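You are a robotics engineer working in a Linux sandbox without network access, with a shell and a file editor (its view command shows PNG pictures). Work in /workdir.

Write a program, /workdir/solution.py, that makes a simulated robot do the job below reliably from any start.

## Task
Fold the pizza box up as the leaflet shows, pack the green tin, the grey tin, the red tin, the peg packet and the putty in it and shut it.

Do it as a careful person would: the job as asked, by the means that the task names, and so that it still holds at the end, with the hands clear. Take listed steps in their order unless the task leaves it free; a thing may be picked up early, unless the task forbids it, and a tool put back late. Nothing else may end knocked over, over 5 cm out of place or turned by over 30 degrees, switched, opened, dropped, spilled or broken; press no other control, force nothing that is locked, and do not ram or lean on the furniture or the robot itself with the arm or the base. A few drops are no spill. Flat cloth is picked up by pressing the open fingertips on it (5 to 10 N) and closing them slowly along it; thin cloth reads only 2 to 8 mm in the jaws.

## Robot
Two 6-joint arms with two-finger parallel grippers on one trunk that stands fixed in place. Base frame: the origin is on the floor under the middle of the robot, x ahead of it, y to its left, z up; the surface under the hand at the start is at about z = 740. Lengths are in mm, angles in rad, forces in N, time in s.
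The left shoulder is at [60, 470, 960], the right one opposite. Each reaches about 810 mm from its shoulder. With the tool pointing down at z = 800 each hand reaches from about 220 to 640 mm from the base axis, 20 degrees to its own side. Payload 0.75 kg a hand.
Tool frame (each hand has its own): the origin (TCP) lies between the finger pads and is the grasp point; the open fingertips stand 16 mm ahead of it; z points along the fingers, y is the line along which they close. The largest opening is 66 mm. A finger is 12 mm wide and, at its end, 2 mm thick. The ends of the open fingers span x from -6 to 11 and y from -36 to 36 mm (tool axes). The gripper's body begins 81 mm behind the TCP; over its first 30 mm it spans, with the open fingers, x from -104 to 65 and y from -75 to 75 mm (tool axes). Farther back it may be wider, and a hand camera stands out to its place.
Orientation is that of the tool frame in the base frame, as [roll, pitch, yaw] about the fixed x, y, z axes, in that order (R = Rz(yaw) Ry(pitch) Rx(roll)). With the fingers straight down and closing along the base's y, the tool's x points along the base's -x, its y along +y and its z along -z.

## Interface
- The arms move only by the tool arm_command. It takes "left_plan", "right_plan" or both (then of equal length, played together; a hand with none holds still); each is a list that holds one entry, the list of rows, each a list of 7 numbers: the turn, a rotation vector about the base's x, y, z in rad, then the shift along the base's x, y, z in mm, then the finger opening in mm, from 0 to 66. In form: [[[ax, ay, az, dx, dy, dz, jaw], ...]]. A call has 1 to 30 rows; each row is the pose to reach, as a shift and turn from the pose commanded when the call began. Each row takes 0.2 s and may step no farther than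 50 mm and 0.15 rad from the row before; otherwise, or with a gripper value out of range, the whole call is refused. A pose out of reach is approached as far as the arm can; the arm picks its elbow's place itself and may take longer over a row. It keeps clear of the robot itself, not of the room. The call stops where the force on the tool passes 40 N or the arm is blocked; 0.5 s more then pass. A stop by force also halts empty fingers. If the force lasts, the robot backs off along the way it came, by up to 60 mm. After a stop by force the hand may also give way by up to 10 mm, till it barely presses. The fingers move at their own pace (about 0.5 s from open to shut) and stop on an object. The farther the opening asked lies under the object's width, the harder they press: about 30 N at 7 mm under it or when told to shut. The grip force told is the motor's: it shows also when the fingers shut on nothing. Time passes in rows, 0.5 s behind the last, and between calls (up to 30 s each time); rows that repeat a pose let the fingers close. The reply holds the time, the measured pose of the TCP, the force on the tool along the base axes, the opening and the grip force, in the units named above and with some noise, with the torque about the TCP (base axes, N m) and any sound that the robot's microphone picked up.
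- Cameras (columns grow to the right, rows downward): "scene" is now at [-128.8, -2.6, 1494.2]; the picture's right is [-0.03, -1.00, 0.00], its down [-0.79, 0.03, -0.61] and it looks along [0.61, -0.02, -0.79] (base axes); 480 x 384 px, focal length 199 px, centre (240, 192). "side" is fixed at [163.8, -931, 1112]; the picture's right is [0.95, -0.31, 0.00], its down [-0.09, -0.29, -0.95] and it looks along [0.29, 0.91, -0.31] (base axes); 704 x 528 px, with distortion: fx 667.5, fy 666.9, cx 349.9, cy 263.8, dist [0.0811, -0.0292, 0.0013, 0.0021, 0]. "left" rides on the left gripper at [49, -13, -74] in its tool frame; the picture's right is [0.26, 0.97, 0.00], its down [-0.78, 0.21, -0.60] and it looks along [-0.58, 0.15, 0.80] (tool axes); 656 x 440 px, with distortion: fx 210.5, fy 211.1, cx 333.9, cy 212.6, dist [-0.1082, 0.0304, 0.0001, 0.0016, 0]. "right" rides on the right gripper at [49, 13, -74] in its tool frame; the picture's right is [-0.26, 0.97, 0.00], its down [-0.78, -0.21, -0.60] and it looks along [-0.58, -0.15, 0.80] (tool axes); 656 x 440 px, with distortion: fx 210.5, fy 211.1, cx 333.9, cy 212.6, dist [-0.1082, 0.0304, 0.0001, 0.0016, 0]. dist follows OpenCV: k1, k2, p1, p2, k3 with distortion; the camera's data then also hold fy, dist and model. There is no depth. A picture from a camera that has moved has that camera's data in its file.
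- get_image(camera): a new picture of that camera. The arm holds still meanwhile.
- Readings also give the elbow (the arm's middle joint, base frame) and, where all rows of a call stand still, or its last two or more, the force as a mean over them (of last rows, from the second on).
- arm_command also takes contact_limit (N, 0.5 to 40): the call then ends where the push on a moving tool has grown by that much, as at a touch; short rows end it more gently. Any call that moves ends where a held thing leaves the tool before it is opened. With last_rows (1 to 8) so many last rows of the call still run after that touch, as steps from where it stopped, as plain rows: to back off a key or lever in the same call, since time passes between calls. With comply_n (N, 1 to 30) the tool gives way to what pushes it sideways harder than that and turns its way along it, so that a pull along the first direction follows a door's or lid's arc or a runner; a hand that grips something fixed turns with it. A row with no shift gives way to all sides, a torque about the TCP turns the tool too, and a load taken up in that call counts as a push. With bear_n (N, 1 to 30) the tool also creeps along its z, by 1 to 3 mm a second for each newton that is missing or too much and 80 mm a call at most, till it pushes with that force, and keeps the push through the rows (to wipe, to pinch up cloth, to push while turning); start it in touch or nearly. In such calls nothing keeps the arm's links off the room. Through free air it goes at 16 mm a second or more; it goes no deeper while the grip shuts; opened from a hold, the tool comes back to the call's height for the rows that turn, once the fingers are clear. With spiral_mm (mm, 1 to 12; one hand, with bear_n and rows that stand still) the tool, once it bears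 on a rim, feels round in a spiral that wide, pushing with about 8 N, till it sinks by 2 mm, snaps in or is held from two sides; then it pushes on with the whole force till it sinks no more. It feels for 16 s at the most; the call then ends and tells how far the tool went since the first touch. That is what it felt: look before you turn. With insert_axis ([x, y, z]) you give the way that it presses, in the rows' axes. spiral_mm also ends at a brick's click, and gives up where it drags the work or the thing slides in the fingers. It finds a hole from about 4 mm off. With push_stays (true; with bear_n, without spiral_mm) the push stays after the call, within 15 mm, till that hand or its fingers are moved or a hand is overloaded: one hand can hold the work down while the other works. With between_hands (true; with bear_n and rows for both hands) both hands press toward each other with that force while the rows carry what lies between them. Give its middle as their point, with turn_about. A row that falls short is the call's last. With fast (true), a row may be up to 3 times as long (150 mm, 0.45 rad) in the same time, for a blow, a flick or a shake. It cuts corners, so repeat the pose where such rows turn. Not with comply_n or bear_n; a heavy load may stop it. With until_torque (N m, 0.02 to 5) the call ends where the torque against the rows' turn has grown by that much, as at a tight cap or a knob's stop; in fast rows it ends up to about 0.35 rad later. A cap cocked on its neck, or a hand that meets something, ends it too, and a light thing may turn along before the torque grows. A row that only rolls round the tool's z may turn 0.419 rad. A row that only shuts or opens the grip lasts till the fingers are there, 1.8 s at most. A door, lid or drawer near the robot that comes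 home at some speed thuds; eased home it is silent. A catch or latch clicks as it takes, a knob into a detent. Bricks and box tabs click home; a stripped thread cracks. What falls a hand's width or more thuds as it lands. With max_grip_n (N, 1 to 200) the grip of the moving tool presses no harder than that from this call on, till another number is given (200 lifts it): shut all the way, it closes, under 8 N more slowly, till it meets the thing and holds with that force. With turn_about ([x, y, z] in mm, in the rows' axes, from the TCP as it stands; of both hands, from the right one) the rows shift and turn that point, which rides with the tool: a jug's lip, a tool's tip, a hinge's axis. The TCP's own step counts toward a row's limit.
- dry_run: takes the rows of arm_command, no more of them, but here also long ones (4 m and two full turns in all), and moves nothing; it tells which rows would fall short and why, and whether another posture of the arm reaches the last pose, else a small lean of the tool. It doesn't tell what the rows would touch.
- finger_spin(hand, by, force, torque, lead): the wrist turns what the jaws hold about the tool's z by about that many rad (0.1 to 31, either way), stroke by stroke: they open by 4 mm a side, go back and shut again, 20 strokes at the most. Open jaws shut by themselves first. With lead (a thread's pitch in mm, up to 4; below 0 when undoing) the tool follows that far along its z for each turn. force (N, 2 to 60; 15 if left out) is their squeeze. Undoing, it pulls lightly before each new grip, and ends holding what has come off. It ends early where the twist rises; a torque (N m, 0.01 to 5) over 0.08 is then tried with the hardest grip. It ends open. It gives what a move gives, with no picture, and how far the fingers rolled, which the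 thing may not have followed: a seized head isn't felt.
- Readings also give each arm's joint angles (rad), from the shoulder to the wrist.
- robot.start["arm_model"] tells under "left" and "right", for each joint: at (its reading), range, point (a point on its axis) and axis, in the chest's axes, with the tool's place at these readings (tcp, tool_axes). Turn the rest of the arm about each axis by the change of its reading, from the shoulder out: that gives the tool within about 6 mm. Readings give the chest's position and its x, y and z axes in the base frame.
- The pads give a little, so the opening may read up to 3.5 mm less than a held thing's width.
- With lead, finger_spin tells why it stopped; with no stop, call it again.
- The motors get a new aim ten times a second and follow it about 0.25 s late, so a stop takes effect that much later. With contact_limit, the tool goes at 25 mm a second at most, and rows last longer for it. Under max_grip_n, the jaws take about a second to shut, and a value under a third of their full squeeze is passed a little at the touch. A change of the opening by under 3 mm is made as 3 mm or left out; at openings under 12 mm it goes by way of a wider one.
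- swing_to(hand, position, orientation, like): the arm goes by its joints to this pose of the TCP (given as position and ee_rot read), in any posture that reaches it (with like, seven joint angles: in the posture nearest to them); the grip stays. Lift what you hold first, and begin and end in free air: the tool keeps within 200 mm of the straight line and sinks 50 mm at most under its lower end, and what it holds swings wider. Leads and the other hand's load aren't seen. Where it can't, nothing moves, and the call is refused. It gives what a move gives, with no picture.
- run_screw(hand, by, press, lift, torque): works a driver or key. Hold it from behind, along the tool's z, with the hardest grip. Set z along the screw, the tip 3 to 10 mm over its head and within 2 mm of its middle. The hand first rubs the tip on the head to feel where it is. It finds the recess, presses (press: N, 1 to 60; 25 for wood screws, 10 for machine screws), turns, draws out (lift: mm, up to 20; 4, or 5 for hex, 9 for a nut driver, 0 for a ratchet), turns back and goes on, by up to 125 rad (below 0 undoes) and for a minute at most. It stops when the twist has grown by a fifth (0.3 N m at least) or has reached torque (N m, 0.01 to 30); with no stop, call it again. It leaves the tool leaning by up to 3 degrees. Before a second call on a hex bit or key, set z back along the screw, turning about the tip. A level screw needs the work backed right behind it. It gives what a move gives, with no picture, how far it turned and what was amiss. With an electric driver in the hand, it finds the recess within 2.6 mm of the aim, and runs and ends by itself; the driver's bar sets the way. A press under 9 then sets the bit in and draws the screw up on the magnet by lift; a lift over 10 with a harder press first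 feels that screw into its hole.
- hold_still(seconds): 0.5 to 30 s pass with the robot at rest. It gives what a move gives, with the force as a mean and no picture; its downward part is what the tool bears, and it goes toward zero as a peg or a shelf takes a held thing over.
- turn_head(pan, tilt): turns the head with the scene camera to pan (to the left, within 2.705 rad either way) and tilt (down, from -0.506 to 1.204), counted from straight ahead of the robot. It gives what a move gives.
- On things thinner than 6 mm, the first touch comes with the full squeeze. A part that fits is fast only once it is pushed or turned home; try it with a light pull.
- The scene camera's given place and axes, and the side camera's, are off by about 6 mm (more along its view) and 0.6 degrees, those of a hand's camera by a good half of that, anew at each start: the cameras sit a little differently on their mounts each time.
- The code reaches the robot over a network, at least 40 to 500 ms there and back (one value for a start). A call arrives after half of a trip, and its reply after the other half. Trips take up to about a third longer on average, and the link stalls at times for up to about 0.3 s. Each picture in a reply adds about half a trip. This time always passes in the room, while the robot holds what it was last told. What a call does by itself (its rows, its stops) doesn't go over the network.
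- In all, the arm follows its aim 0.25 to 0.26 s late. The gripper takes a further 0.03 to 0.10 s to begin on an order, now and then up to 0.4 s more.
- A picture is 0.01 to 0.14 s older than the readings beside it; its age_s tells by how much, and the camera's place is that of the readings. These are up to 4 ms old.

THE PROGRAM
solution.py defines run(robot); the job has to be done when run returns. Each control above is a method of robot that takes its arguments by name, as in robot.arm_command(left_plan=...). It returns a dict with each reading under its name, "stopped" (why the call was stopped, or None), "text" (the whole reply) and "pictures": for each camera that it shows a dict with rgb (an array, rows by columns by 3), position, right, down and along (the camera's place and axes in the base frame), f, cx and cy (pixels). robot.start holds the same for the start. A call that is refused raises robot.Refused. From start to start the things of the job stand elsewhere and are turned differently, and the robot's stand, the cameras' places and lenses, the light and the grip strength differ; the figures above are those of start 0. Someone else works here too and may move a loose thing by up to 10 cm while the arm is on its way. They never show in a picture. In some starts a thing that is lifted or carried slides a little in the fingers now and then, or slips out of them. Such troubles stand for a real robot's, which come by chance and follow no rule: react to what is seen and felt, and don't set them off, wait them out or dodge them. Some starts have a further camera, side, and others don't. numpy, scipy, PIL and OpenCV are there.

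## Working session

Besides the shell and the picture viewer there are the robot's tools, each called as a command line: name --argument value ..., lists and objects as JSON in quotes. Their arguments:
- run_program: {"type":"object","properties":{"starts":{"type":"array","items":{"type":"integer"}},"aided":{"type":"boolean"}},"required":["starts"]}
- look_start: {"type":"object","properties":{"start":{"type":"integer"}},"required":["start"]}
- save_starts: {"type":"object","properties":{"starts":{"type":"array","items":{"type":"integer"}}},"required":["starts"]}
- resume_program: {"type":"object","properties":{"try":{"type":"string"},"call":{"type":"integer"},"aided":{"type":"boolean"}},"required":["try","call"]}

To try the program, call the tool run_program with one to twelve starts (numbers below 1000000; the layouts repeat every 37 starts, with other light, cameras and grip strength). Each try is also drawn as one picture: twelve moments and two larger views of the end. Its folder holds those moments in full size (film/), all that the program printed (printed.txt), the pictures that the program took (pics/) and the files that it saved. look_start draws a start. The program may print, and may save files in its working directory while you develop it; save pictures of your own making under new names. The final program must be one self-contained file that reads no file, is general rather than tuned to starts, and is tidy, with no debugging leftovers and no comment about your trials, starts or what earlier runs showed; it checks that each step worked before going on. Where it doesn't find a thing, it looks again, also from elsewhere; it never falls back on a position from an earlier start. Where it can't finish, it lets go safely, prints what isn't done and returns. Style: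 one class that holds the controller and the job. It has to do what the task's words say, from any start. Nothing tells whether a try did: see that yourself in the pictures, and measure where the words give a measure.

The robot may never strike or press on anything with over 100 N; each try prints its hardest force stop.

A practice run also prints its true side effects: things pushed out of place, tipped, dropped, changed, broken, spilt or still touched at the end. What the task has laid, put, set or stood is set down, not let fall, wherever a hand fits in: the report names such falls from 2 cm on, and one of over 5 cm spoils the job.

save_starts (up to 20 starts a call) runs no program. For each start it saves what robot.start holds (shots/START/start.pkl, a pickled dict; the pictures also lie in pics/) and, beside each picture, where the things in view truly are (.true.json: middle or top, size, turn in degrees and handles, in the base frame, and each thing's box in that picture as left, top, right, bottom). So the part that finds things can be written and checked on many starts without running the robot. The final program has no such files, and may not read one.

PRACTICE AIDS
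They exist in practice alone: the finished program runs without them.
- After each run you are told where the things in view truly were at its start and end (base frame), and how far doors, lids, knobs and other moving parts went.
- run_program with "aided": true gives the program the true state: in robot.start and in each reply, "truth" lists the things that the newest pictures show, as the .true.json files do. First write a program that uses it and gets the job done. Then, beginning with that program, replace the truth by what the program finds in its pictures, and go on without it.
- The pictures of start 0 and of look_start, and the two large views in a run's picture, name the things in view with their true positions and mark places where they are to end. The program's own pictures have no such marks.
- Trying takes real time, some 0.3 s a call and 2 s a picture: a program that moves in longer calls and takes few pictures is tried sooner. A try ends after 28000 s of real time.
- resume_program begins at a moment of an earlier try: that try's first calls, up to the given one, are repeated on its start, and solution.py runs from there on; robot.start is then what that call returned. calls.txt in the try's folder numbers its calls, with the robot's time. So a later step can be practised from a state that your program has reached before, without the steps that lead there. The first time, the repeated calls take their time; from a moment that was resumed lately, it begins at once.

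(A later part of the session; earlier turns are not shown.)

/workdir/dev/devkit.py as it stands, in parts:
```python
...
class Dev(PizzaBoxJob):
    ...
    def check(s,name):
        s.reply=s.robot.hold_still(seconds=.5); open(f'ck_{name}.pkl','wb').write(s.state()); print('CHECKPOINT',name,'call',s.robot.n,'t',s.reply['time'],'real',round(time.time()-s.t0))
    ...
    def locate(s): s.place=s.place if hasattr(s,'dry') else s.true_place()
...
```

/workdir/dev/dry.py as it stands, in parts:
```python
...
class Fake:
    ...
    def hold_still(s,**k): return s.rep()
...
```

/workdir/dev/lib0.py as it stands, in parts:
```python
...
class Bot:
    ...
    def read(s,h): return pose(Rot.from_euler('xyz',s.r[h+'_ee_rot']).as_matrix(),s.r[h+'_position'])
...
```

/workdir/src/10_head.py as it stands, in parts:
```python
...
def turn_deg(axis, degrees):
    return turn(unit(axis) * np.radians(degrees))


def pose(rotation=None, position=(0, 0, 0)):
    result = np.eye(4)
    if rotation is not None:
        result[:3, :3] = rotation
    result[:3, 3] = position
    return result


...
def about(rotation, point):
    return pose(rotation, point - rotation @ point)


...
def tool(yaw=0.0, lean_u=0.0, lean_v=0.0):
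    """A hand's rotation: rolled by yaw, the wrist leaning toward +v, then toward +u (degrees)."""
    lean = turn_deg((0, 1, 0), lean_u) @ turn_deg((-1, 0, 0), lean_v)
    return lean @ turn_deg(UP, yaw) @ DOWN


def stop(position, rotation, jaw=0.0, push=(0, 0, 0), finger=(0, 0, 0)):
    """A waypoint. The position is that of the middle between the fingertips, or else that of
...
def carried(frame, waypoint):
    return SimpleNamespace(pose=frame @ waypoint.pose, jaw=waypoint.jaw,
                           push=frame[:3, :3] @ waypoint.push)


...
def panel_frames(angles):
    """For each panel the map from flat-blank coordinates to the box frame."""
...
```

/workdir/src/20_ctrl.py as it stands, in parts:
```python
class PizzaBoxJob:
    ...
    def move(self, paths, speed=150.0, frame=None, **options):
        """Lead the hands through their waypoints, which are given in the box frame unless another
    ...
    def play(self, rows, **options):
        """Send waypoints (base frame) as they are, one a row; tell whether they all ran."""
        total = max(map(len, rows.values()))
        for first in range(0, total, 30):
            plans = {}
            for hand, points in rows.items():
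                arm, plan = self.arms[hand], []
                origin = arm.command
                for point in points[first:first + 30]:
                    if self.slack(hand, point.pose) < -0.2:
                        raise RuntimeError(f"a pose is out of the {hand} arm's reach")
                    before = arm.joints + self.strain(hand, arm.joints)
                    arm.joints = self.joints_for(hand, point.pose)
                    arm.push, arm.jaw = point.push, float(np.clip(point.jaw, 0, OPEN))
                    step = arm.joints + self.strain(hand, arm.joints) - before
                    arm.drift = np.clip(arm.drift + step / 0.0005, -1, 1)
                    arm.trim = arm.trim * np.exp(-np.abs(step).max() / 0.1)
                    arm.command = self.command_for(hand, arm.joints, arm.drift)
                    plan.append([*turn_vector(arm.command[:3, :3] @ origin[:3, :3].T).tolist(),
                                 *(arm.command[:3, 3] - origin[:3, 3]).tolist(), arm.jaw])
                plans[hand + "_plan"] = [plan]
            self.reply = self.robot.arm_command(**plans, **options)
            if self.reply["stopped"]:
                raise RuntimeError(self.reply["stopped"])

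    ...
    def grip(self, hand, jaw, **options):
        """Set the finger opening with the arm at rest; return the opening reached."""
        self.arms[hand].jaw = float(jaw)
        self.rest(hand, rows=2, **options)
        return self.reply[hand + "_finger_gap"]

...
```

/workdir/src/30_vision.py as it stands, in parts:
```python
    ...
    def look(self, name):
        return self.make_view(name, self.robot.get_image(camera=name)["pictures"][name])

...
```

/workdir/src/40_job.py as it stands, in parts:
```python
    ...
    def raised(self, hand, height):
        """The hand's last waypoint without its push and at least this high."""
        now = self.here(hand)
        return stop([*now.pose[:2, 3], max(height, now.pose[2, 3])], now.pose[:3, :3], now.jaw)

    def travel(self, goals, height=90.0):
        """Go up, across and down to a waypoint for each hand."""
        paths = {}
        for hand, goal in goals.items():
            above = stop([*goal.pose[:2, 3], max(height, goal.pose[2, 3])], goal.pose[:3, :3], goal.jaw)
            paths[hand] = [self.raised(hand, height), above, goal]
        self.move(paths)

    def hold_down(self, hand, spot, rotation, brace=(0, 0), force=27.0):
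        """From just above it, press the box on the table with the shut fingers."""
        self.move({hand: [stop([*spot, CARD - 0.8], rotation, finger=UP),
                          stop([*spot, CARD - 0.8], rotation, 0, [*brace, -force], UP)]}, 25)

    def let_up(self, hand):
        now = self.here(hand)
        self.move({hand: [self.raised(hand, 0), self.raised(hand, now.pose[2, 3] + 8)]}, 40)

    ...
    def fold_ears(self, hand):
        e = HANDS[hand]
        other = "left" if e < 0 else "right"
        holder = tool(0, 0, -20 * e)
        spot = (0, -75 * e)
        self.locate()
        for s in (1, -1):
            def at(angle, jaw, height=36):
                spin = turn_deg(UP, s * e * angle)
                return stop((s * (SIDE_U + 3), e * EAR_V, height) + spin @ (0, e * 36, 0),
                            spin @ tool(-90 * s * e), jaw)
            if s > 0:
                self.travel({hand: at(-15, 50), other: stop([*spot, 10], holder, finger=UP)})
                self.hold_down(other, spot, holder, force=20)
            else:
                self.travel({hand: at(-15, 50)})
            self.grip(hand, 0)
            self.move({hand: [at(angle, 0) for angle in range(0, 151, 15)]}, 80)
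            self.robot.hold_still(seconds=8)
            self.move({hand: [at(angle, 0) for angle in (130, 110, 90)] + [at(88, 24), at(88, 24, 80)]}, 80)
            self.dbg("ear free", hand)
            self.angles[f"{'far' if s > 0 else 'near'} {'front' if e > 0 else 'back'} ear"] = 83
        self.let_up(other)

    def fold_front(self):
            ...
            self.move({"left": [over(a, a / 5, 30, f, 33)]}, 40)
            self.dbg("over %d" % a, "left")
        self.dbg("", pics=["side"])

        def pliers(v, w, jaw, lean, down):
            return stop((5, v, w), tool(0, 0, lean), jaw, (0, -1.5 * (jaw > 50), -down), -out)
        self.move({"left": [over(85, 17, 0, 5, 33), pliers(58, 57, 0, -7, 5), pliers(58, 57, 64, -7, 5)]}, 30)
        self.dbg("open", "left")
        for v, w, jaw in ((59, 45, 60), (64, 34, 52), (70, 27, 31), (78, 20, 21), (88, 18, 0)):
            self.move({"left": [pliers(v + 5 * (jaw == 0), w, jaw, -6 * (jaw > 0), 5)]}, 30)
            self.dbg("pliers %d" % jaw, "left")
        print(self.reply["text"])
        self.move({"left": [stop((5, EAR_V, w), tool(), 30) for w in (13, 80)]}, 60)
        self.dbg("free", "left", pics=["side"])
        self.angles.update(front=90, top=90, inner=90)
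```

```bash
cd /workdir; cat dev/devkit.py dev/stub.py dev/at.py dev/dry.py o dev/sheet.py; cat solution.py; cat dev/resume.txt; ls runs | tail -8
```

```text
"""dev harness: builds the program from src/, adds logging + checkpoints."""
import glob, pickle, os, time, json, sys, traceback
SRC=''.join(open(f).read() for f in sorted(glob.glob('/workdir/src/*.py')))
_p=f'/tmp/built_{os.getpid()}.py'; open(_p,'w').write(SRC)
exec(compile(SRC,_p,'exec'))
np.set_printoptions(suppress=True,linewidth=200,precision=1)
TN={'front wall':'front','wall top':'top','inner wall':'inner','back wall':'back','lid':'lid','lid flap':'flap'}
for a,b in(('left','far'),('right','near')):
    TN.update({a+' side':b+' side',a+' front ear':b+' front ear',a+' back ear':b+' back ear',a+' lid wing':b+' wing'})
SH={n:''.join(w[0] for w in n.split()).upper() if ' ' in n else n for n in PANELS}
def tangles(truth): return {TN[t['name'][10:]]:t['now'] for t in truth or [] if t['name'][10:] in TN and 'now' in t}
def tstr(truth):
    b=[t for t in truth or [] if t['name']=='pizza box']
    s='box %.0f %.0f %.0f y%.0f t%s '%(*b[0]['centre'],(b[0]['yaw'])%360-180,b[0]['tilt']) if b else ''
    return s+' '.join('%s=%.*f'%(SH[n],abs(a)<10,a) for n,a in sorted(tangles(truth).items()) if abs(a)>=.3)
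class Spy:
    def __init__(s,robot,n=0): s._r=robot; s.Refused=robot.Refused; s.start=robot.start; s.n=n; s.log=[]; s.truth=robot.start.get('truth'); s.job=None
    def __getattr__(s,name):
        def f(**kw):
            s.n+=1; r=getattr(s._r,name)(**kw); s.truth=r.get('truth')
            s.log.append((s.n,name,kw,{k:v for k,v in r.items() if k!='pictures'},s.job.state() if s.job else None))
            if r.get('stopped'): print('  !! call',s.n,'stopped:',r['stopped'])
            for k in r:
                if not k.startswith(('left','right','chest','head','stop')) and k not in('stopped','text','time','truth','pictures','taken'): print('  ** call',s.n,k,r[k])
            return r
        return f
class Dev(PizzaBoxJob):
    def __init__(s,robot):
        s.t0=time.time()
        if robot.start['time']>0.01:
            path=open('/workdir/dev/resume.txt').read().strip(); d=pickle.load(open(path,'rb'))
            s.robot=Spy(robot,d.pop('_n')); s.__dict__.update(d); s.reply=robot.start if 'left_position' in robot.start else d['reply']; s.resumed=True
        else: super().__init__(Spy(robot)); s.resumed=False
        s.robot.job=s
        for a in s.arms.values(): a.__dict__.setdefault('push',np.zeros(3))
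    def state(s): return pickle.dumps(dict({k:v for k,v in s.__dict__.items() if k not in('robot','t0','reply')},_n=s.robot.n,reply={k:v for k,v in s.reply.items() if k!='pictures'}))
    def check(s,name):
        s.reply=s.robot.hold_still(seconds=.5); open(f'ck_{name}.pkl','wb').write(s.state()); print('CHECKPOINT',name,'call',s.robot.n,'t',s.reply['time'],'real',round(time.time()-s.t0))
    def err(s,h): return s.box()[:3,:3].T@(s.tip(h)[:3,3]-s.aim(h)[:3,3])
    def say(s,tag,*hands,pics=()):
        for c in pics: s.look(c)
        print(f'[{s.robot.n}] {tag}',*[f"{h[0].upper()} {apply(inverse(s.box()),s.tip(h)[:3,3])} e{s.err(h)} g{s.reply[h+'_finger_gap']:.0f} f{np.round(s.reply[h+'_wrist_force']).astype(int)}" for h in hands],'|',*s.changed())
    dbg=say
    def changed(s):
        old=s.__dict__.setdefault('_old',{}); T=s.robot.truth; new={SH[n]:'%.*f'%(int(.5<abs(a)<5),a+.001) for n,a in tangles(T).items()}; new.update(box=tstr([t for t in T or [] if t['name']=='pizza box'])[4:-1])
        out=[f'{k}={v}' for k,v in sorted(new.items()) if v and old.get(k,'0').lstrip('-')!=v.lstrip('-')]; old.update(new); return out
    def true_place(s):
        b=[t for t in s.robot.truth or [] if t['name']=='pizza box']
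        return np.array([b[0]['centre'][0]+5,b[0]['centre'][1]-.7,s.true_yaw(b[0])]) if b else s.place
    def true_yaw(s,b):
        P={t['name'][10:]:np.array(t['pivot'][:2]) for t in s.robot.truth if 'pivot' in t}
        if 'front wall' in P and 'back wall' in P: d=P['front wall']-P['back wall']; return (np.arctan2(-d[0],d[1])+np.radians(b['yaw']%360-180))/2
        return np.radians(b['yaw']%360-180)
    def locate(s): s.place=s.place if hasattr(s,'dry') else s.true_place()
    def bm(s,speed=150,**paths): return s.move({h:p if isinstance(p,list) else [p] for h,p in paths.items()},speed)
def harness(robot,fn):
    j=Dev(robot); so=sys.stdout; sys.stdout=open('out.txt','w',buffering=1)
    open('built.py','w').write(SRC)
    try: fn(j)
    except Exception: traceback.print_exc(file=sys.stdout)
    finally: pickle.dump(j.robot.log,open('log.pkl','wb')); print('real',round(time.time()-j.t0)); sys.stdout=so
def loadpic(path):
    p=json.load(open(path[:-4]+'.json')); p['rgb']=cv2.imread(path)[:,:,::-1].copy(); return p

import sys
open('/workdir/solution.py','w').write("import sys; sys.path.insert(0,'/workdir/dev')\nfrom devkit import *\ndef exp(j):\n"+''.join('    '+l for l in sys.stdin)+"def run(robot): harness(robot,exp)\n")
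"""at.py run call : make the state after that call (from the log) the resume checkpoint"""
import sys,glob,pickle
run=sorted(glob.glob(f'/workdir/runs/{sys.argv[1]}*'))[0]; L=pickle.load(open(run+'/log.pkl','rb'))
e=[e for e in L if e[0]==int(sys.argv[2])][0]; d=pickle.loads(e[4]); assert 'left_position' in e[3],e[1]
d['reply']=e[3]; pickle.dump(d,open('/workdir/tmp/ck.pkl','wb')); open('/workdir/dev/resume.txt','w').write('/workdir/tmp/ck.pkl'); print('resume',run.split('/')[-1],e[0])
"""dry.py : run solution.exp on a fake robot from the resume checkpoint (reach check only)"""
import sys; sys.path.insert(0,'/workdir'); sys.path.insert(0,'/workdir/dev')
import solution; from devkit import *
import io,contextlib
class Fake:
    Refused=Exception
    def __init__(s):
        d=pickle.load(open(open('/workdir/dev/resume.txt').read().strip(),'rb')); s.start=dict(d['reply']); s.rows=0
    def rep(s):
        r=dict(s.start)
        for h in HANDS:
            T=s.j.chain(h,s.j.arms[h].joints)[0]@pose(None,-TIP); r[h+'_position']=T[:3,3]; r[h+'_ee_rot']=Rotation.from_matrix(T[:3,:3]).as_euler('xyz'); r[h+'_finger_gap']=s.j.arms[h].jaw
        return r
    def arm_command(s,**k):
        s.rows+=2.5+max(len(v[0]) for n,v in k.items() if n.endswith('plan'))
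        for n,v in k.items():
            if n.endswith('plan'):
                p=np.vstack([np.zeros(7),v[0]]); R=Rotation.from_rotvec(p[:,:3]); a=(R[1:]*R[:-1].inv()).magnitude().max(); d=np.linalg.norm(np.diff(p[:,3:6],axis=0),axis=1).max()
                if a>.15 or d>50: print('ROW TOO LONG',s.j.robot.n,n,a,d,file=sys.stderr)
        return s.rep()
    def hold_still(s,**k): return s.rep()
    def swing_to(s,**k): return s.rep()
Dev.state=lambda s:b""; Dev.check=lambda s,n:None
f=Fake(); j=Dev(f); f.j=j; j.look=lambda c:None
worst={}
from scipy.spatial import cKDTree
def cloud(g):
    P=[]
    def bx(x0,x1,y0,y1,d0,d1,tag,st=8):
        G=np.stack(np.meshgrid(*[np.linspace(a,b,max(2,int(abs(b-a)/st)+1)) for a,b in((x0,x1),(y0,y1),(-d0,-d1))],indexing='ij'),-1); m=np.ones(G.shape[:3],bool); m[1:-1,1:-1,1:-1]=0; P.append(np.c_[G[m],np.full(m.sum(),tag)])
    for s in(1,-1):
        for d in(0,8,16,26,36,50,64,78,90): e=min(d,64); bx(-5.3-e*.33,5.3+e*.33,s*(g/2+e*.1),s*(g/2+2+e*.38),d,d,0 if d<60 else 1,12)
    bx(-30,30,-75,75,91,116,2); bx(35,62,-28,28,91,111,3); bx(-113,-30,-25,25,111,151,4); bx(-33,33,-33,33,116,245,5,14)
    return np.vstack(P)
NM=['finger','fingertop','rail','cam','mount','body','forearm']; _c={}
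def body(h,T=None,g=None):
    g=round(j.arms[h].jaw if g is None else g); C=_c.setdefault(g,None)
    if C is None: C=_c[g]=cloud(g)
    T=j.aim(h) if T is None else T; pl=j.chain(h,j.joints_for(h,T))[1]
    F=np.array([pl[2]+(pl[3]-pl[2])*t+o for t in np.linspace(0,1,12) for o in np.r_[np.eye(3),-np.eye(3)]*35])
    return np.vstack([apply(T,C[:,:3]),F]),np.r_[C[:,3],np.full(len(F),6)].astype(int)
def note(k,v,lim,txt):
    k=(j.robot.n+1,)+k
    if v<lim and v<worst.get(k,(1e9,))[0]: worst[k]=(v,txt)
play=j.play
def checked(rows,**o):
    n=max(map(len,rows.values()))
    for i in sorted({*range(0,n,2),n-1}):
        B={h:body(h,rows[h][i].pose,rows[h][i].jaw) if h in rows else body(h) for h in HANDS}
        for h in rows:
            T=rows[h][i].pose; P,t=B[h]; at=apply(inverse(j.box()),T[:3,3]).round()
            note((h,'slack'),sl(h,T),0,f'{j.joints_for(h,T).round(2)} {at}')
            z=np.where(t>0,P[:,2]-740,99); note((h,'table'),z.min(),12,f'{NM[t[z.argmin()]]} {at}')
            d=np.hypot(np.maximum(P[:,0]-STAND_X,0),np.maximum(np.abs(P[:,2]-STAND_Z+8)-8,0)); note((h,'stand'),d.min(),10,f'{NM[t[d.argmin()]]} {at}')
            Q=apply(inverse(j.box()),P[t>0])
            for name,F in panel_frames(j.angles).items():
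                L=apply(inverse(F),Q); d=np.where(within(PANELS[name].outline,L),np.abs(L[:,2]-1.4),99); note((h,name),d.min(),6,f'{NM[t[t>0][d.argmin()]]} {at}')
        d,k=cKDTree(B['left'][0]).query(B['right'][0],distance_upper_bound=40); m=d.argmin()
        if d[m]<40: note(('both','hands'),d[m],10,f"L {NM[B['left'][1][k[m]]]} R {NM[B['right'][1][m]]}")
    return play(rows,**o)
sl=j.slack; j.slack=lambda h,T:max(sl(h,T),-.19); j.play=checked; j.dry=True
np.set_printoptions(precision=2)
with contextlib.redirect_stdout(io.StringIO()): solution.exp(j)
for k,v in worst.items(): print(*k,'%.2f'%v[0],v[1])
print('dry ok, calls',j.robot.n,'robot time',round(f.rows*.2))
#!/bin/bash
n=${1:-$(ls /workdir/runs | tail -1 | cut -d_ -f1)}
for d in /workdir/runs/${n}*; do echo "== $d"; cat $d/out.txt; done
"""sheet.py run cam [first last] [cols] : contact sheet of a run's pictures, cropped round the box"""
import sys,glob,cv2,numpy as np,os
sys.path.insert(0,'/workdir/dev')
from lib0 import project,campose,loadpic
import pickle
run=sys.argv[1]; run=sorted(glob.glob('/workdir/runs/*'))[-1] if run=='-' else sorted(glob.glob(f'/workdir/runs/{run}*'))[0]
cams=sys.argv[2].split(','); sel=sys.argv[3] if len(sys.argv)>3 else '1-9999'; cols=int(sys.argv[4]) if len(sys.argv)>4 else 4
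vr=[float(x) for x in sys.argv[5].split(',')] if len(sys.argv)>5 else [-160,215,170]
def want(n): return any(int(r.split('-')[0])<=n<=int(r.split('-')[-1]) for r in sel.split(','))
L=pickle.load(open(run+'/log.pkl','rb')); pics=[e for e in L if e[1]=='get_image']
fs=[f for f in sorted(glob.glob(run+'/pics/*.png'),key=lambda f:int(os.path.basename(f).split('_')[0]))][-len(pics):]
ims=[];W=int(os.environ.get('W',1500))//cols
for f,e in zip(fs,pics):
    c=e[2]['camera']
    if c not in cams or not want(e[0]): continue
    p=loadpic(f); im=p['rgb']
    if c in('side','scene'):
        x,y,a=pickle.loads(e[4])['place']; P=np.array([[x+u*np.cos(a)-v*np.sin(a),y+u*np.sin(a)+v*np.cos(a),740+w] for u in(-150,150) for v in vr[:2] for w in(0,vr[2])])
        uv=project(p,campose(p),P); lo=uv.min(0); hi=uv.max(0); c0=(lo+hi)/2; w=max(hi[0]-lo[0],(hi[1]-lo[1])*4/3)
        k=W/w; im=cv2.warpAffine(im,np.array([[k,0,W/2-k*c0[0]],[0,k,W*3/8-k*c0[1]]]),(W,W*3//4),flags=cv2.INTER_CUBIC)
    else: im=cv2.resize(im[:,35:621],(W,W*3//4),interpolation=cv2.INTER_AREA)
    im=np.ascontiguousarray((255*(im/255.)**.75).astype(np.uint8)); cv2.putText(im,f'{e[0]} {c}',(4,16),0,.55,(255,0,0),2); ims.append(im)
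while len(ims)%cols: ims.append(ims[0]*0)
cv2.imwrite('/workdir/tmp/a.png',np.vstack([np.hstack(ims[i:i+cols]) for i in range(0,len(ims),cols)])[:,:,::-1])
import sys; sys.path.insert(0,'/workdir/dev')
from devkit import *
def exp(j):
    j.look('scene')
    def txt(): print([l for l in j.reply['text'].split('\n') if not l.startswith(('left','right','chest','head','time'))],j.reply['left_grasp_force'])
    j.bm(30,left=[stop((5,86,27),tool(0,0,-2),40),stop((5,86,14),tool(0,0,-2),39,(0,0,-4))]); j.say('c','left')
    for k in range(3):
        g=j.grip('left',0); j.say('squeezed','left'); txt()
        j.robot.hold_still(seconds=2); j.say('  later')
        j.bm(30,left=stop((5,99-g/2,15),tool(0,0,6),0)); j.say('rolled','left'); txt()
        j.grip('left',g+8); j.bm(30,left=stop((5,95-g/2,13),tool(0,0,-3),g+8)); j.say('opened','left')
    j.bm(60,left=stop((5,91,90),tool(),24)); j.say('free','left',pics=['side'])
    j.angles.update(front=90, top=90, inner=90); j.check('front')
def run(robot): harness(robot,exp)
/workdir/tmp/ck.pkl030_start2
031_start2
032_start2
033_start2
034_start2
035_start2
036_start2
037_start2
```

```bash
cd /workdir; cat runs/037_start2/printed.txt | cut -c1-260; tail -12 runs/037_start2/calls.txt | cut -c1-200; ls runs/037_start2 runs/037_start2/pics
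```

```text
107 273.5 s hold_still
108 274.9 s arm_command
109 276.4 s arm_command
110 278.3 s arm_command
111 280.0 s arm_command
112 282.8 s hold_still
113 284.1 s arm_command
114 285.6 s arm_command
115 287.5 s arm_command
116 289.9 s arm_command
117 290.2 s get_image
118 291.6 s hold_still
runs/037_start2:
built.py
calls.txt
ck_front.pkl
film
film.png
log.pkl
out.txt
pics
printed.txt
solution.py

runs/037_start2/pics:
136_scene.json
136_scene.png
156_side.json
156_side.png
```

```bash
cd /workdir; ./o 037 | cut -c1-250; ./o 035 | cut -c1-200 | tail -22; ls shots/0 shots/0/pics; python3 -c "
import json
d=json.load(open('shots/0/pics/000_scene.true.json'))
for t in (d if isinstance(d,list) else d.get('things',d)): print(t)
" | cut -c1-400
```

```text
== /workdir/runs/037_start2
[100] c L [ 2.4 84.7 12.5] e[-2.6 -1.3 -1.5] g40 f[-2  0  5] | FS=90 NS=90 box=389 -13 741 y1 t0 front=89 inner=53 top=97
[101] squeezed L [ 3.2 93.  11. ] e[-1.8  7.  -3. ] g8 f[-4  5 13] | FS=89 NS=89 box=390 -14 741 y1 t0 front=90 inner=111 top=69
[] 32.5
[102]   later |
[103] rolled L [ 3.2 92.7 11.7] e[-1.8 -2.  -3.3] g9 f[  9 -12  -7] | inner=112 top=68
[] 33.0
[105] opened L [ 5.6 90.1 13.4] e[ 0.6 -0.7  0.4] g17 f[-5  6  2] | front=89 inner=99 top=71
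[106] squeezed L [ 6.  93.4 13.6] e[1.  2.7 0.6] g8 f[-7  8  4] | FS=88 NS=88 front=90 inner=111 top=69
[] 33.6
[107]   later |
[108] rolled L [ 5.8 92.8 13.9] e[ 0.8 -1.9 -1.1] g9 f[  9 -11  -8] | inner=114 top=66
[] 33.3
[110] opened L [ 5.8 90.5 15.6] e[ 0.8 -0.2  2.6] g16 f[-4  6  5] | front=89 inner=98 top=74
[111] squeezed L [ 5.8 93.3 15.9] e[0.8 2.5 2.9] g8 f[-5  8  7] | front=90 inner=111 top=70
[] 33.2
[112]   later |
[113] rolled L [ 5.8 92.7 15.5] e[ 0.8 -2.1  0.5] g9 f[ 10 -13  -6] | inner=114 top=66
[] 33.2
[115] opened L [ 6.4 90.6 14.6] e[ 1.4 -0.1  1.6] g16 f[-4  4  3] | front=89 inner=102 top=70
[117] free L [ 7.  89.2 89.3] e[ 2.  -1.8 -0.7] g23 f[-1 -1 -3] | FFE=87 FS=85 NFE=87 NS=85 front=52 inner=62 top=51
CHECKPOINT front call 118 t 291.6 real 59
real 59
[96] pliers 60 L [ 5.7 85.  46.1] e[ 0.7 -3.8 -2. ] g61 f[ 0 -1  5] | FS=88 NS=88 inner=33 top=79
[97] pliers 52 L [ 5.3 86.3 35.7] e[ 0.3 -3.6 -1. ] g52 f[ 1 -2  5] | FFE=90 FS=89 NFE=90 NS=89 inner=34 top=93
[98] pliers 31 L [ 4.4 84.3 28. ] e[-0.6 -1.1 -0.7] g32 f[-5  5  7] | FS=90 NS=90 box=389 -13 741 y1 t0 front=89 inner=47 top=97
[99] pliers 21 L [ 5.4 88.8 24.5] e[0.4 0.3 3.4] g22 f[ 0 -1 15] | inner=63
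  !! call 100 stopped: stopped in row 1 (left hand): the held thing left the tool; the commanded pose is now the measured one
Traceback (most recent call last):
  File "/workdir/dev/devkit.py", line 59, in harness
    try: fn(j)
         ~~^^^
  File "solution.py", line 5, in exp
    j.fold_front(); j.check('front')
    ~~~~~~~~~~~~^^
  File "/tmp/built_3882.py", line 792, in fold_front
    self.move({"left": [pliers(v + 5 * (jaw == 0), w, jaw, -6 * (jaw > 0), 5)]}, 30)
    ~~~~~~~~~^^^^^^^^^^^^^^^^^^^^^^^^^^^^^^^^^^^^^^^^^^^^^^^^^^^^^^^^^^^^^^^^^^^^^^^
  File "/tmp/built_3882.py", line 428, in move
    return self.play(rows, **options)
           ~~~~~~~~~^^^^^^^^^^^^^^^^^
  File "/tmp/built_3882.py", line 453, in play
    raise RuntimeError(self.reply["stopped"])
RuntimeError: stopped in row 1 (left hand): the held thing left the tool; the commanded pose is now the measured one
real 69
shots/0:
pics
start.pkl

shots/0/pics:
000_left.json
000_left.png
000_left.true.json
000_right.json
000_right.png
000_right.true.json
000_scene.json
000_scene.png
000_scene.true.json
000_side.json
000_side.png
000_side.true.json
{'name': 'pizza box', 'centre': [353.0, -59.0, 741.0], 'size': [183.0, 193.0, 3.0], 'yaw': -172.0, 'tilt': 0, 'foot_top_z': [740.0, 743.0], 'box': [223, 190, 274, 231]}
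{'name': 'green tin', 'centre': [560.0, 147.0, 752.0], 'size': [33.0, 33.0, 24.0], 'yaw': 104.0, 'tilt': 0, 'foot_top_z': [740.0, 764.0], 'box': [200, 169, 207, 177]}
{'name': 'pizza box inside', 'top': [353.0, -61.0, 743.0], 'size': [156.0, 156.0], 'yaw': -172.0}
{'name': 'grey tin', 'centre': [652.0, 121.0, 752.0], 'size': [33.0, 33.0, 24.0], 'yaw': -80.0, 'tilt': 0, 'foot_top_z': [740.0, 764.0]}
{'name': 'red tin', 'centre': [567.0, -24.0, 752.0], 'size': [33.0, 33.0, 24.0], 'yaw': -116.0, 'tilt': 0, 'foot_top_z': [740.0, 764.0], 'box': [235, 168, 241, 176]}
{'name': 'peg packet', 'centre': [599.0, -389.0, 749.0], 'size': [53.0, 36.0, 18.0], 'yaw': 126.0, 'tilt': 0, 'foot_top_z': [740.0, 758.0], 'box': [303, 162, 315, 172]}
{'name': 'putty', 'centre': [553.0, -154.0, 750.0], 'size': [58.0, 34.0, 20.0], 'yaw': -105.0, 'tilt': 0, 'foot_top_z': [740.0, 760.0], 'box': [258, 169, 271, 178]}
{'name': 'pizza box inner wall', 'centre': [329.0, 122.0, 741.0], 'handles': [[326.0, 140.0, 741.0]], 'moves': 'turns', 'axis': [0.99, 0.13, 0.0], 'pivot': [332.0, 96.0, 741.0], 'now': -0.0, 'shut_open': [90.0, 0.0], 'box': [198, 197, 213, 233]}
{'name': 'pizza box wall top', 'centre': [333.0, 92.0, 741.0], 'moves': 'turns', 'axis': [0.99, 0.13, 0.0], 'pivot': [333.0, 89.0, 741.0], 'now': -0.0, 'shut_open': [90.0, 0.0], 'box': [210, 197, 214, 232]}
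{'name': 'pizza box front wall', 'centre': [336.0, 63.0, 741.0], 'moves': 'turns', 'axis': [0.99, 0.13, 0.0], 'pivot': [340.0, 36.0, 741.0], 'now': -0.0, 'shut_open': [90.0, 0.0], 'box': [211, 195, 228, 233]}
{'name': 'pizza box left front ear', 'centre': [454.0, 78.0, 741.0], 'handles': [[440.0, 99.0, 741.0]], 'moves': 'turns', 'axis': [0.99, 0.13, 0.0], 'pivot': [458.0, 49.0, 741.0], 'now': -0.0, 'shut_open': [90.0, 0.0], 'box': [210, 186, 224, 196]}
{'name': 'pizza box right front ear', 'centre': [220.0, 47.0, 741.0], 'handles': [[221.0, 70.0, 741.0]], 'moves': 'turns', 'axis': [0.99, 0.13, 0.0], 'pivot': [223.0, 17.0, 741.0], 'now': -0.0, 'shut_open': [90.0, 0.0], 'box': [214, 231, 229, 238]}
{'name': 'small gun', 'centre': [395.0, 296.0, 747.0], 'size': [37.0, 14.0, 15.0], 'yaw': -90.0, 'tilt': 0, 'foot_top_z': [740.0, 755.0]}
{'name': 'pizza box back wall', 'centre': [369.0, -182.0, 741.0], 'moves': 'turns', 'axis': [-0.99, -0.13, 0.0], 'pivot': [365.0, -155.0, 741.0], 'now': -0.0, 'shut_open': [90.0, 0.0], 'box': [264, 189, 286, 224]}
{'name': 'pizza box lid', 'centre': [384.0, -299.0, 741.0], 'moves': 'turns', 'axis': [-0.99, -0.13, 0.0], 'pivot': [372.0, -208.0, 741.0], 'now': 0.0, 'shut_open': [90.0, 0.0], 'box': [275, 185, 327, 222]}
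{'name': 'small gun', 'centre': [445.0, 296.0, 747.0], 'size': [37.0, 14.0, 15.0], 'yaw': -90.0, 'tilt': 0, 'foot_top_z': [740.0, 755.0]}
```

View /workdir/runs/037_start2/film.png

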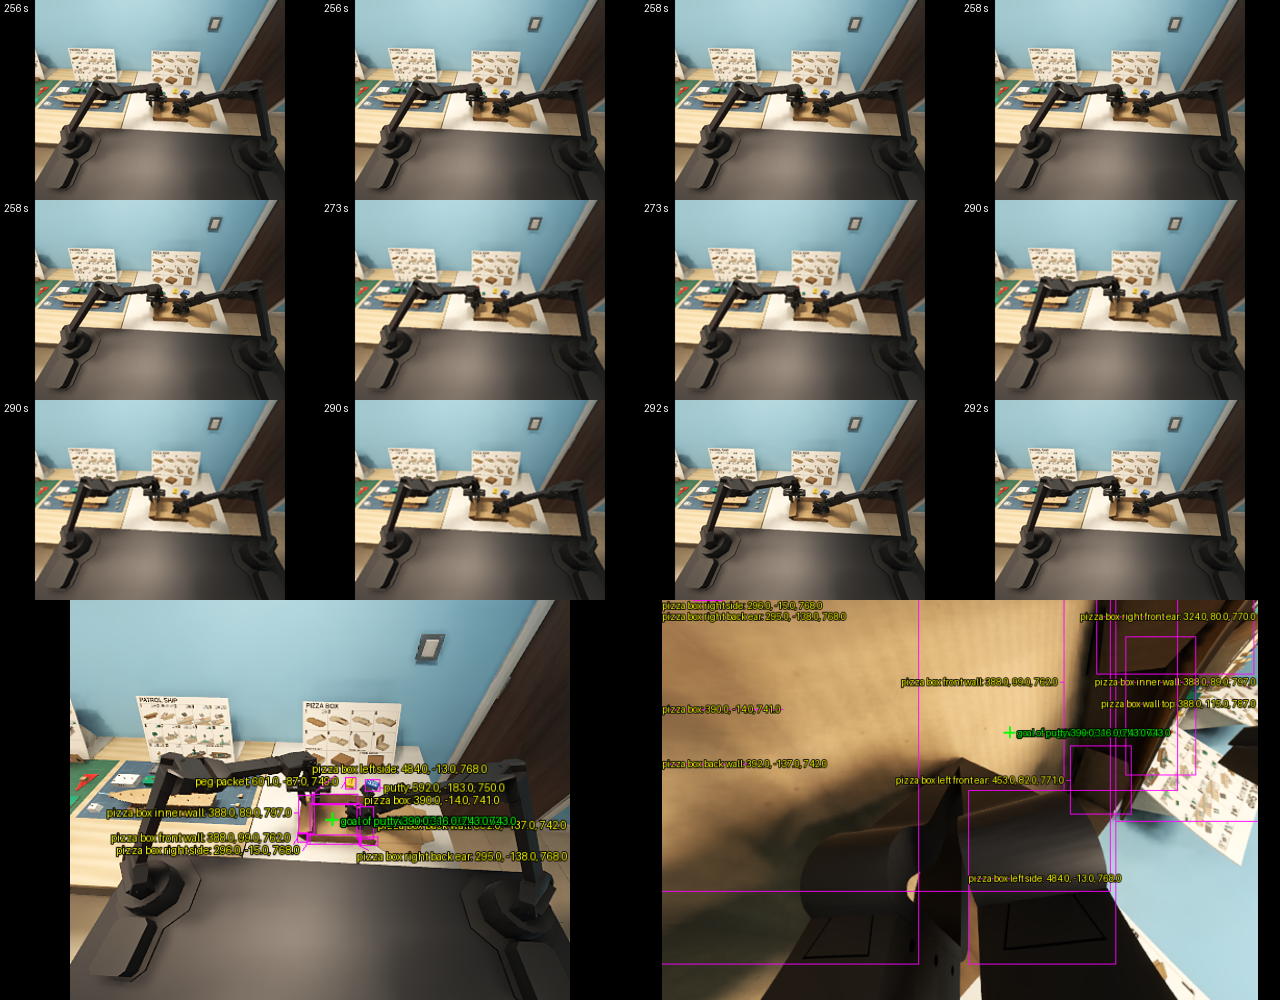

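```bash
cd /workdir; python3 dev/at.py 037 101; python3 dev/stub.py <<'E'
j.look('scene')
def txt(): print([l for l in j.reply['text'].split('\n') if not l.startswith(('left','right','chest','head','time'))],j.reply['left_grasp_force'])
for lean in (-6,-11,-16):
    j.bm(30,left=stop((5,91,13),tool(0,0,lean),0,(0,0,-4))); j.say('rolled %d'%lean,'left'); txt()
j.let_up('right')
j.bm(30,left=stop((5,93,13),tool(0,0,0),0,(0,0,-4))); j.say('back','left'); txt()
R=tool(0,-12,-52)
j.bm(80,right=[j.raised('right',75),stop((-45,93,70),R,finger=UP)]); j.say('above','right',pics=['side','right','scene'])
for f in (0,5,10,15,22):
    j.bm(20,right=stop((-45,93,56),R,0,(0,0,-f),UP)); j.say('press %d'%f,'right'); txt()
for g in (12,16,22,30):
    j.grip('left',g); j.say('open','left'); txt()
j.let_up('right'); j.say('free','right',pics=['side'])
E
python3 dev/dry.py
```

```text
resume 037_start2 101
107 both hands 0.95 L rail R fingertop
108 both hands 0.74 L rail R fingertop
109 both hands 0.74 L rail R fingertop
110 both hands 0.74 L rail R fingertop
111 both hands 0.74 L rail R fingertop
112 both hands 0.74 L rail R fingertop
113 both hands 0.74 L rail R fingertop
114 both hands 0.74 L rail R fingertop
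115 both hands 0.74 L rail R fingertop
116 both hands 0.74 L rail R fingertop
117 both hands 0.74 L rail R fingertop
dry ok, calls 117 robot time 21
```

```bash
cd /workdir; sed -i 's/R=tool(0,-12,-52)/R=tool(0,-30,-50)/; s/(-45,93/(-60,93/g' solution.py; python3 dev/dry.py
```

```text
107 both hands 2.19 L cam R finger
108 both hands 3.93 L cam R finger
109 both hands 5.54 L cam R finger
110 both hands 5.54 L cam R finger
111 both hands 5.54 L cam R finger
112 both hands 5.54 L cam R finger
113 both hands 5.54 L cam R finger
114 both hands 5.54 L cam R finger
115 both hands 5.54 L cam R finger
116 both hands 5.54 L cam R finger
117 both hands 3.21 L cam R finger
dry ok, calls 117 robot time 21
```

resume_program --try "037_start2" --call 101 --aided true

```text
start 2: the program ran to its end; ended at 291 s after 21 calls; force stops 0; side effects: pz box roll is still touched; picture: runs/038_start2/film.png
truly, at the start (base frame, mm): pizza box middle [361.0, -26.0, 741.0], turned -178.0 degrees; green tin middle [562.0, 15.0, 752.0], turned 104.0 degrees; pizza box inside top [361.0, -28.0, 743.0], turned -178.0 degrees; grey tin middle [579.0, 99.0, 752.0], turned 154.0 degrees; red tin middle [635.0, 72.0, 752.0], turned 96.0 degrees; peg packet middle [601.0, -87.0, 749.0], turned 168.0 degrees; putty middle [592.0, -183.0, 750.0], turned 64.0 degrees; pizza box inner wall middle [354.0, 156.0, 741.0], turned to -0.0 degrees (shut 90.0, open 0.0); pizza box wall top middle [355.0, 127.0, 741.0], turned to -0.0 degrees (shut 90.0, open 0.0); pizza box front wall middle [356.0, 97.0, 741.0], turned to -0.0 degrees (shut 90.0, open 0.0); pizza box right front ear middle [238.0, 92.0, 741.0], turned to -0.0 degrees (shut 90.0, open 0.0); pizza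 box back wall middle [366.0, -149.0, 741.0], turned to -0.0 degrees (shut 90.0, open 0.0); pizza box right back ear middle [248.0, -153.0, 741.0], turned to 0.0 degrees (shut 90.0, open 0.0); pizza box left front ear middle [474.0, 101.0, 741.0], turned to -0.0 degrees (shut 90.0, open 0.0); pizza box right side middle [243.0, -31.0, 741.0], turned to 0.0 degrees (shut 90.0, open 0.0); pizza box lid middle [371.0, -267.0, 741.0], turned to 0.0 degrees (shut 90.0, open 0.0)
truly, at the end (base frame, mm): pizza box middle [391.0, -12.0, 746.0], turned -178.0 degrees; green tin middle [562.0, 15.0, 752.0], turned 104.0 degrees; pizza box inside top [391.0, -13.0, 747.0], turned -178.0 degrees; grey tin middle [579.0, 99.0, 752.0], turned 154.0 degrees; red tin middle [635.0, 72.0, 752.0], turned 96.0 degrees; peg packet middle [601.0, -87.0, 749.0], turned 168.0 degrees; putty middle [592.0, -183.0, 750.0], turned 64.0 degrees; pizza box front wall middle [387.0, 84.0, 776.0], turned to 89.5 degrees (shut 90.0, open 0.0); pizza box inner wall middle [388.0, 77.0, 777.0], turned to 96.0 degrees (shut 90.0, open 0.0); pizza box wall top middle [387.0, 80.0, 803.0], turned to 83.2 degrees (shut 90.0, open 0.0); pizza box right front ear middle [325.0, 79.0, 776.0], turned to 89.6 degrees (shut 90.0, open 0.0); pizza box left front ear middle [450.0, 83.0, 776.0], turned to 89.6 degrees (shut 90.0, open 0.0); pizza box right side middle [299.0, -16.0, 773.0], turned to 89.0 degrees (shut 90.0, open 0.0); pizza box left side middle [482.0, -9.0, 772.0], turned to 89.0 degrees (shut 90.0, open 0.0); pizza box right back ear middle [299.0, -138.0, 768.0], turned to -6.3 degrees (shut 90.0, open 0.0); pizza box back wall middle [395.0, -135.0, 742.0], turned to 1.0 degrees (shut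 90.0, open 0.0)
truly, parts that move: pizza box inner wall turns from 90 (shut) to 0 (open) degrees: -0 at the start, -0 to 110.7 on the way, 96 at the end; pizza box wall top turns from 90 (shut) to 0 (open) degrees: -0 at the start, -0 to 97.1 on the way, 83.2 at the end; pizza box front wall turns from 90 (shut) to 0 (open) degrees: -0 at the start, -0 to 90.5 on the way, 89.5 at the end; pizza box right front ear turns from 90 (shut) to 0 (open) degrees: -0 at the start, -0 to 90 on the way, 89.6 at the end; pizza box back wall turns from 90 (shut) to 0 (open) degrees: -0 at the start, -0.2 to 1 on the way, 1 at the end; pizza box right back ear turns from 90 (shut) to 0 (open) degrees: 0 at the start, -6.3 to 0 on the way, -6.3 at the end; pizza box left front ear turns from 90 (shut) to 0 (open) degrees: -0 at the start, -0 to 90 on the way, 89.6 at the end; pizza box right side turns from 90 (shut) to 0 (open) degrees: 0 at the start, 0 to 90 on the way, 89 at the end
```

```bash
cd /workdir; ./o | cut -c1-220
```

```text
== /workdir/runs/038_start2
[103] rolled -6 L [ 3.6 93.4 11.1] e[-1.4  2.4 -1.9] g9 f[-8 11  6] | FS=89 NS=89 box=390 -14 741 y1 t0 front=90 inner=107 top=73
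[] 32.9
  ** call 104 heard click, click
[104] rolled -11 L [ 4.2 94.3 10.6] e[-0.8  3.3 -2.4] g12 f[-11  15   4] | front=91 inner=100 top=80
['heard: click, click'] 33.3
[105] rolled -16 L [ 5.  95.7  9.8] e[ 0.   4.7 -3.2] g16 f[-12  18   5] | box=391 -14 741 y0 t0 inner=99 top=81
[] 33.3
[107] back L [ 2.7 93.3  9.7] e[-2.3  0.3 -3.3] g8 f[ 6 -8 -2] | box=390 -13 742 y1 t0 front=90 inner=100 top=80
[] 32.9
[111] above R [-56.3  93.9  71.7] e[-0.9  0.9 -1. ] g0 f[-2 -4  3] |
[112] press 0 R [-56.4  94.6  60.5] e[-1.   1.6  1.8] g0 f[-1 -6  5] | box=391 -12 742 y1 t0
[] 32.5
[113] press 5 R [-56.3  95.2  59.4] e[-0.9  2.2  0.7] g0 f[2 3 7] | box=391 -13 742 y1 t0
[] 33.1
[114] press 10 R [-56.4  95.   59.2] e[-1.   2.   0.6] g0 f[ 3  6 11] | box=391 -13 742 y2 t0 inner=101
[] 33.0
[115] press 15 R [-56.6  94.4  58.2] e[-1.2  1.4 -0.5] g0 f[ 2  4 16] |
[] 32.5
[116] press 22 R [-56.7  94.2  57.9] e[-1.3  1.2 -0.7] g0 f[ 1  3 23] |
[] 32.6
[117] open L [ 2.  94.7 10.5] e[-3.   1.7 -2.5] g12 f[-2  2 -2] | box=390 -13 741 y2 t0 front=91 inner=98 top=82
[] 0.1
[118] open L [ 3.5 94.8 10.6] e[-1.5  1.8 -2.4] g16 f[ 4 -6 -3] | inner=96 top=83
[] 0.1
[119] open L [ 3.9 95.2 10.7] e[-1.1  2.2 -2.3] g22 f[ 3 -4 -1] |
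[] 0.0
[120] open L [ 3.2 96.1 10.8] e[-1.8  3.1 -2.2] g30 f[-1  0 -2] |
[] 0.1
[122] free R [-56.4  94.   65.8] e[-0.9  1.  -0.9] g0 f[ 2  6 -5] | back=1.0 box=391 -12 746 y2 t2 front=90
real 52
```

```bash
cd /workdir; python3 - <<'E'
import re
s=open('src/40_job.py').read()
a=s.index('        for v, w, jaw in ((59, 45, 60)')
s=s[:a]+'''        self.move({"left": [pliers(v, w, jaw, -6, 5) for v, w, jaw in ((59, 45, 60), (64, 34, 52), (68, 27, 42))]
                   + [stop((5, 86, 14), tool(0, 0, -4), 39, (0, 0, -4))]}, 30)
        self.dbg("pliers", "left")
        self.sounds = []
        self.grip("left", 0)
        for lean in (-7, -12, -16):
            self.dbg("squeezed", "left")
            if self.sounds.count("click") < 2:
                self.move({"left": [stop((5, 92, 13), tool(0, 0, lean), 0, (0, 0, -4))]}, 30)
        self.grip("left", 30)
        self.move({"left": [stop((5, EAR_V, w), tool(), 34) for w in (15, 80)]}, 60)
        self.let_up("right")
        self.dbg("free", "left", pics=["side"])
        self.angles.update(front=90, top=90, inner=90)

    def on_panel(self, name, point, rotation, jaw=0.0, push=(0, 0, 0), **angles):
        """A waypoint given on the flat blank, carried along with a panel as it is folded."""
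        return carried(panel_frames({**self.angles, **angles})[name], stop(point, rotation, jaw, push))

    def raise_back(self):
        def on_wall(tilt, jaw=0.0):
            tip = about(turn_deg((-1, 0, 0), tilt), np.array([0, WALL_V, 0]))
            return carried(tip, stop((0, EAR_V, 14), tool(), jaw))

        def on_end(back, lean, jaw=0.0, depth=28):
            held = self.on_panel("flap", (0, depth - FLAP_END_V, CARD / 2), DOWN, back=back, lid=0, flap=0)
            return stop(held.pose[:3, 3], tool(0, 0, -lean), jaw)
        self.locate()
        self.travel({"left": on_wall(0, 36), "right": on_end(12, 60, OPEN, -45)})
        self.grip("left", 0)
        for tilt in (6, 10, 14):
            self.move({"left": [on_wall(tilt)]}, 30)
            self.dbg("tilted", "left")
        self.move({"right": [on_end(14, 60, OPEN)]}, 80)
        self.dbg("round", "right", pics=["side", "right", "scene"])
        self.grip("right", 14)
        self.move({"left": [on_wall(0)]}, 30)
        self.grip("left", 36)
        self.dbg("down", "left", "right")
        holder, spot = tool(0, 0, 30), (0, -20)
        self.travel({"left": stop([*spot, 10], holder, finger=UP)})
        self.hold_down("left", spot, holder)
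        self.move({"right": [on_end(26, 62, 14)]}, 60)
        self.grip("right", 0)
        self.dbg("pinched", "right")
        for back in (40, 55, 70, 88):
            self.move({"right": [on_end(back - 7, 97 - back), on_end(back, 90 - back)]}, 80)
            self.dbg("up", "right")
        self.robot.hold_still(seconds=8)
        self.move({"right": [on_end(back, 90 - back) for back in range(82, 51, -6)]}, 80)
        self.grip("right", 50)
        self.move({"right": [on_end(52, 38, 50, -20)]}, 80)
        self.dbg("free", "right", pics=["side", "scene"])
        self.angles["back"] = 50
'''
open('src/40_job.py','w').write(s)
s=open('src/20_ctrl.py').read()
s=s.replace('''            if self.reply["stopped"]:
''','''            self.sounds += str(self.reply.get("heard", "")).replace(",", " ").split()
            if self.reply["stopped"]:
''')
open('src/20_ctrl.py','w').write(s)
E
echo /workdir/runs/033_start2/ck_fears.pkl > dev/resume.txt
python3 dev/stub.py <<'E'
j.look('scene')
j.fold_front(); j.check('front')
j.look('scene')
j.fold_ears('right'); j.check('bears')
j.raise_back(); j.check('back')
E
python3 dev/dry.py
```

```text
125 left top 3.09 rail [  0. -20.  10.]
125 left inner 0.55 rail [  0. -20.  10.]
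126 left top 0.13 rail [  0. -20.   6.]
126 left inner 0.55 rail [  0. -20.   6.]
126 left front 1.98 rail [  0. -20.   2.]
dry ok, calls 136 robot time 117
```

```bash
cd /workdir; sed -i 's/holder, spot = tool(0, 0, 30), (0, -20)/holder, spot = tool(-90, 0, 25), (0, -25)/; s/        spot = (0, -75 \* e)/        spot = (0, -75 if e > 0 else 25)/' src/40_job.py; python3 dev/dry.py
```

```text
105 both hands 7.11 L rail R cam
108 both hands 6.88 L rail R cam
111 both hands 2.74 L body R mount
114 both hands 7.90 L body R mount
116 both hands 8.19 L rail R rail
dry ok, calls 136 robot time 119
```

```bash
cd /workdir; sed -i 's/        holder = tool(0, 0, -20 \* e)/        holder = tool(0, 0, -20) if e > 0 else tool(-90, 0, 28)/' src/40_job.py; python3 dev/dry.py
```

```text
102 both hands 5.66 L mount R mount
105 both hands 3.96 L mount R rail
108 both hands 1.77 L mount R rail
109 both hands 5.47 L mount R rail
111 both hands 1.24 L mount R mount
114 both hands 0.85 L mount R mount
115 both hands 1.77 L mount R rail
116 both hands 2.54 L mount R rail
dry ok, calls 136 robot time 119
```

resume_program --try "033_start2" --call 77 --aided true

```text
start 2: the program ran to its end; ended at 314 s after 39 calls; force stops 0; side effects: pz box right back ear is still touched; pz box inner is still touched; picture: runs/039_start2/film.png
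truly, at the start (base frame, mm): pizza box middle [361.0, -26.0, 741.0], turned -178.0 degrees; green tin middle [562.0, 15.0, 752.0], turned 104.0 degrees; pizza box inside top [361.0, -28.0, 743.0], turned -178.0 degrees; grey tin middle [579.0, 99.0, 752.0], turned 154.0 degrees; red tin middle [635.0, 72.0, 752.0], turned 96.0 degrees; peg packet middle [601.0, -87.0, 749.0], turned 168.0 degrees; putty middle [592.0, -183.0, 750.0], turned 64.0 degrees; pizza box inner wall middle [354.0, 156.0, 741.0], turned to -0.0 degrees (shut 90.0, open 0.0); pizza box wall top middle [355.0, 127.0, 741.0], turned to -0.0 degrees (shut 90.0, open 0.0); pizza box front wall middle [356.0, 97.0, 741.0], turned to -0.0 degrees (shut 90.0, open 0.0); pizza box right front ear middle [238.0, 92.0, 741.0], turned to -0.0 degrees (shut 90.0, open 0.0); pizza box back wall middle [366.0, -149.0, 741.0], turned to -0.0 degrees (shut 90.0, open 0.0); pizza box right back ear middle [248.0, -153.0, 741.0], turned to 0.0 degrees (shut 90.0, open 0.0); pizza box left front ear middle [474.0, 101.0, 741.0], turned to -0.0 degrees (shut 90.0, open 0.0); pizza box right side middle [243.0, -31.0, 741.0], turned to 0.0 degrees (shut 90.0, open 0.0); pizza box lid middle [371.0, -267.0, 741.0], turned to 0.0 degrees (shut 90.0, open 0.0)
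truly, at the end (base frame, mm): pizza box middle [400.0, -21.0, 742.0], turned -164.0 degrees; green tin middle [562.0, 15.0, 752.0], turned 104.0 degrees; pizza box inside top [401.0, -22.0, 743.0], turned -164.0 degrees; grey tin middle [579.0, 99.0, 752.0], turned 154.0 degrees; red tin middle [635.0, 72.0, 752.0], turned 96.0 degrees; peg packet middle [601.0, -87.0, 749.0], turned 168.0 degrees; putty middle [612.0, -173.0, 750.0], turned 76.0 degrees; pizza box right back ear middle [359.0, -116.0, 769.0], turned to 117.5 degrees (shut 90.0, open 0.0); pizza box inner wall middle [376.0, 65.0, 770.0], turned to 98.8 degrees (shut 90.0, open 0.0); pizza box front wall middle [374.0, 72.0, 768.0], turned to 89.6 degrees (shut 90.0, open 0.0); pizza box wall top middle [375.0, 69.0, 795.0], turned to 80.3 degrees (shut 90.0, open 0.0); pizza box left front ear middle [435.0, 86.0, 768.0], turned to 89.6 degrees (shut 90.0, open 0.0); pizza box right side middle [312.0, -46.0, 768.0], turned to 88.7 degrees (shut 90.0, open 0.0); pizza box back wall middle [434.0, -139.0, 742.0], turned to -0.0 degrees (shut 90.0, open 0.0); pizza box right front ear middle [314.0, 52.0, 769.0], turned to 89.6 degrees (shut 90.0, open 0.0); pizza box left side middle [489.0, 4.0, 768.0], turned to 89.3 degrees (shut 90.0, open 0.0)
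truly, parts that move: pizza box inner wall turns from 90 (shut) to 0 (open) degrees: -0 at the start, -0 to 110.9 on the way, 98.8 at the end; pizza box wall top turns from 90 (shut) to 0 (open) degrees: -0 at the start, -0 to 96.6 on the way, 80.3 at the end; pizza box front wall turns from 90 (shut) to 0 (open) degrees: -0 at the start, -0 to 91.2 on the way, 89.6 at the end; pizza box right front ear turns from 90 (shut) to 0 (open) degrees: -0 at the start, -0 to 101.3 on the way, 89.6 at the end; pizza box back wall turns from 90 (shut) to 0 (open) degrees: -0 at the start, -0 to 0.2 on the way, -0 at the end; pizza box right back ear turns from 90 (shut) to 0 (open) degrees: 0 at the start, -16 to 117.5 on the way, 117.5 at the end; pizza box left front ear turns from 90 (shut) to 0 (open) degrees: -0 at the start, -0 to 99.7 on the way, 89.6 at the end; pizza box right side turns from 90 (shut) to 0 (open) degrees: 0 at the start, 0 to 90 on the way, 88.7 at the end
```

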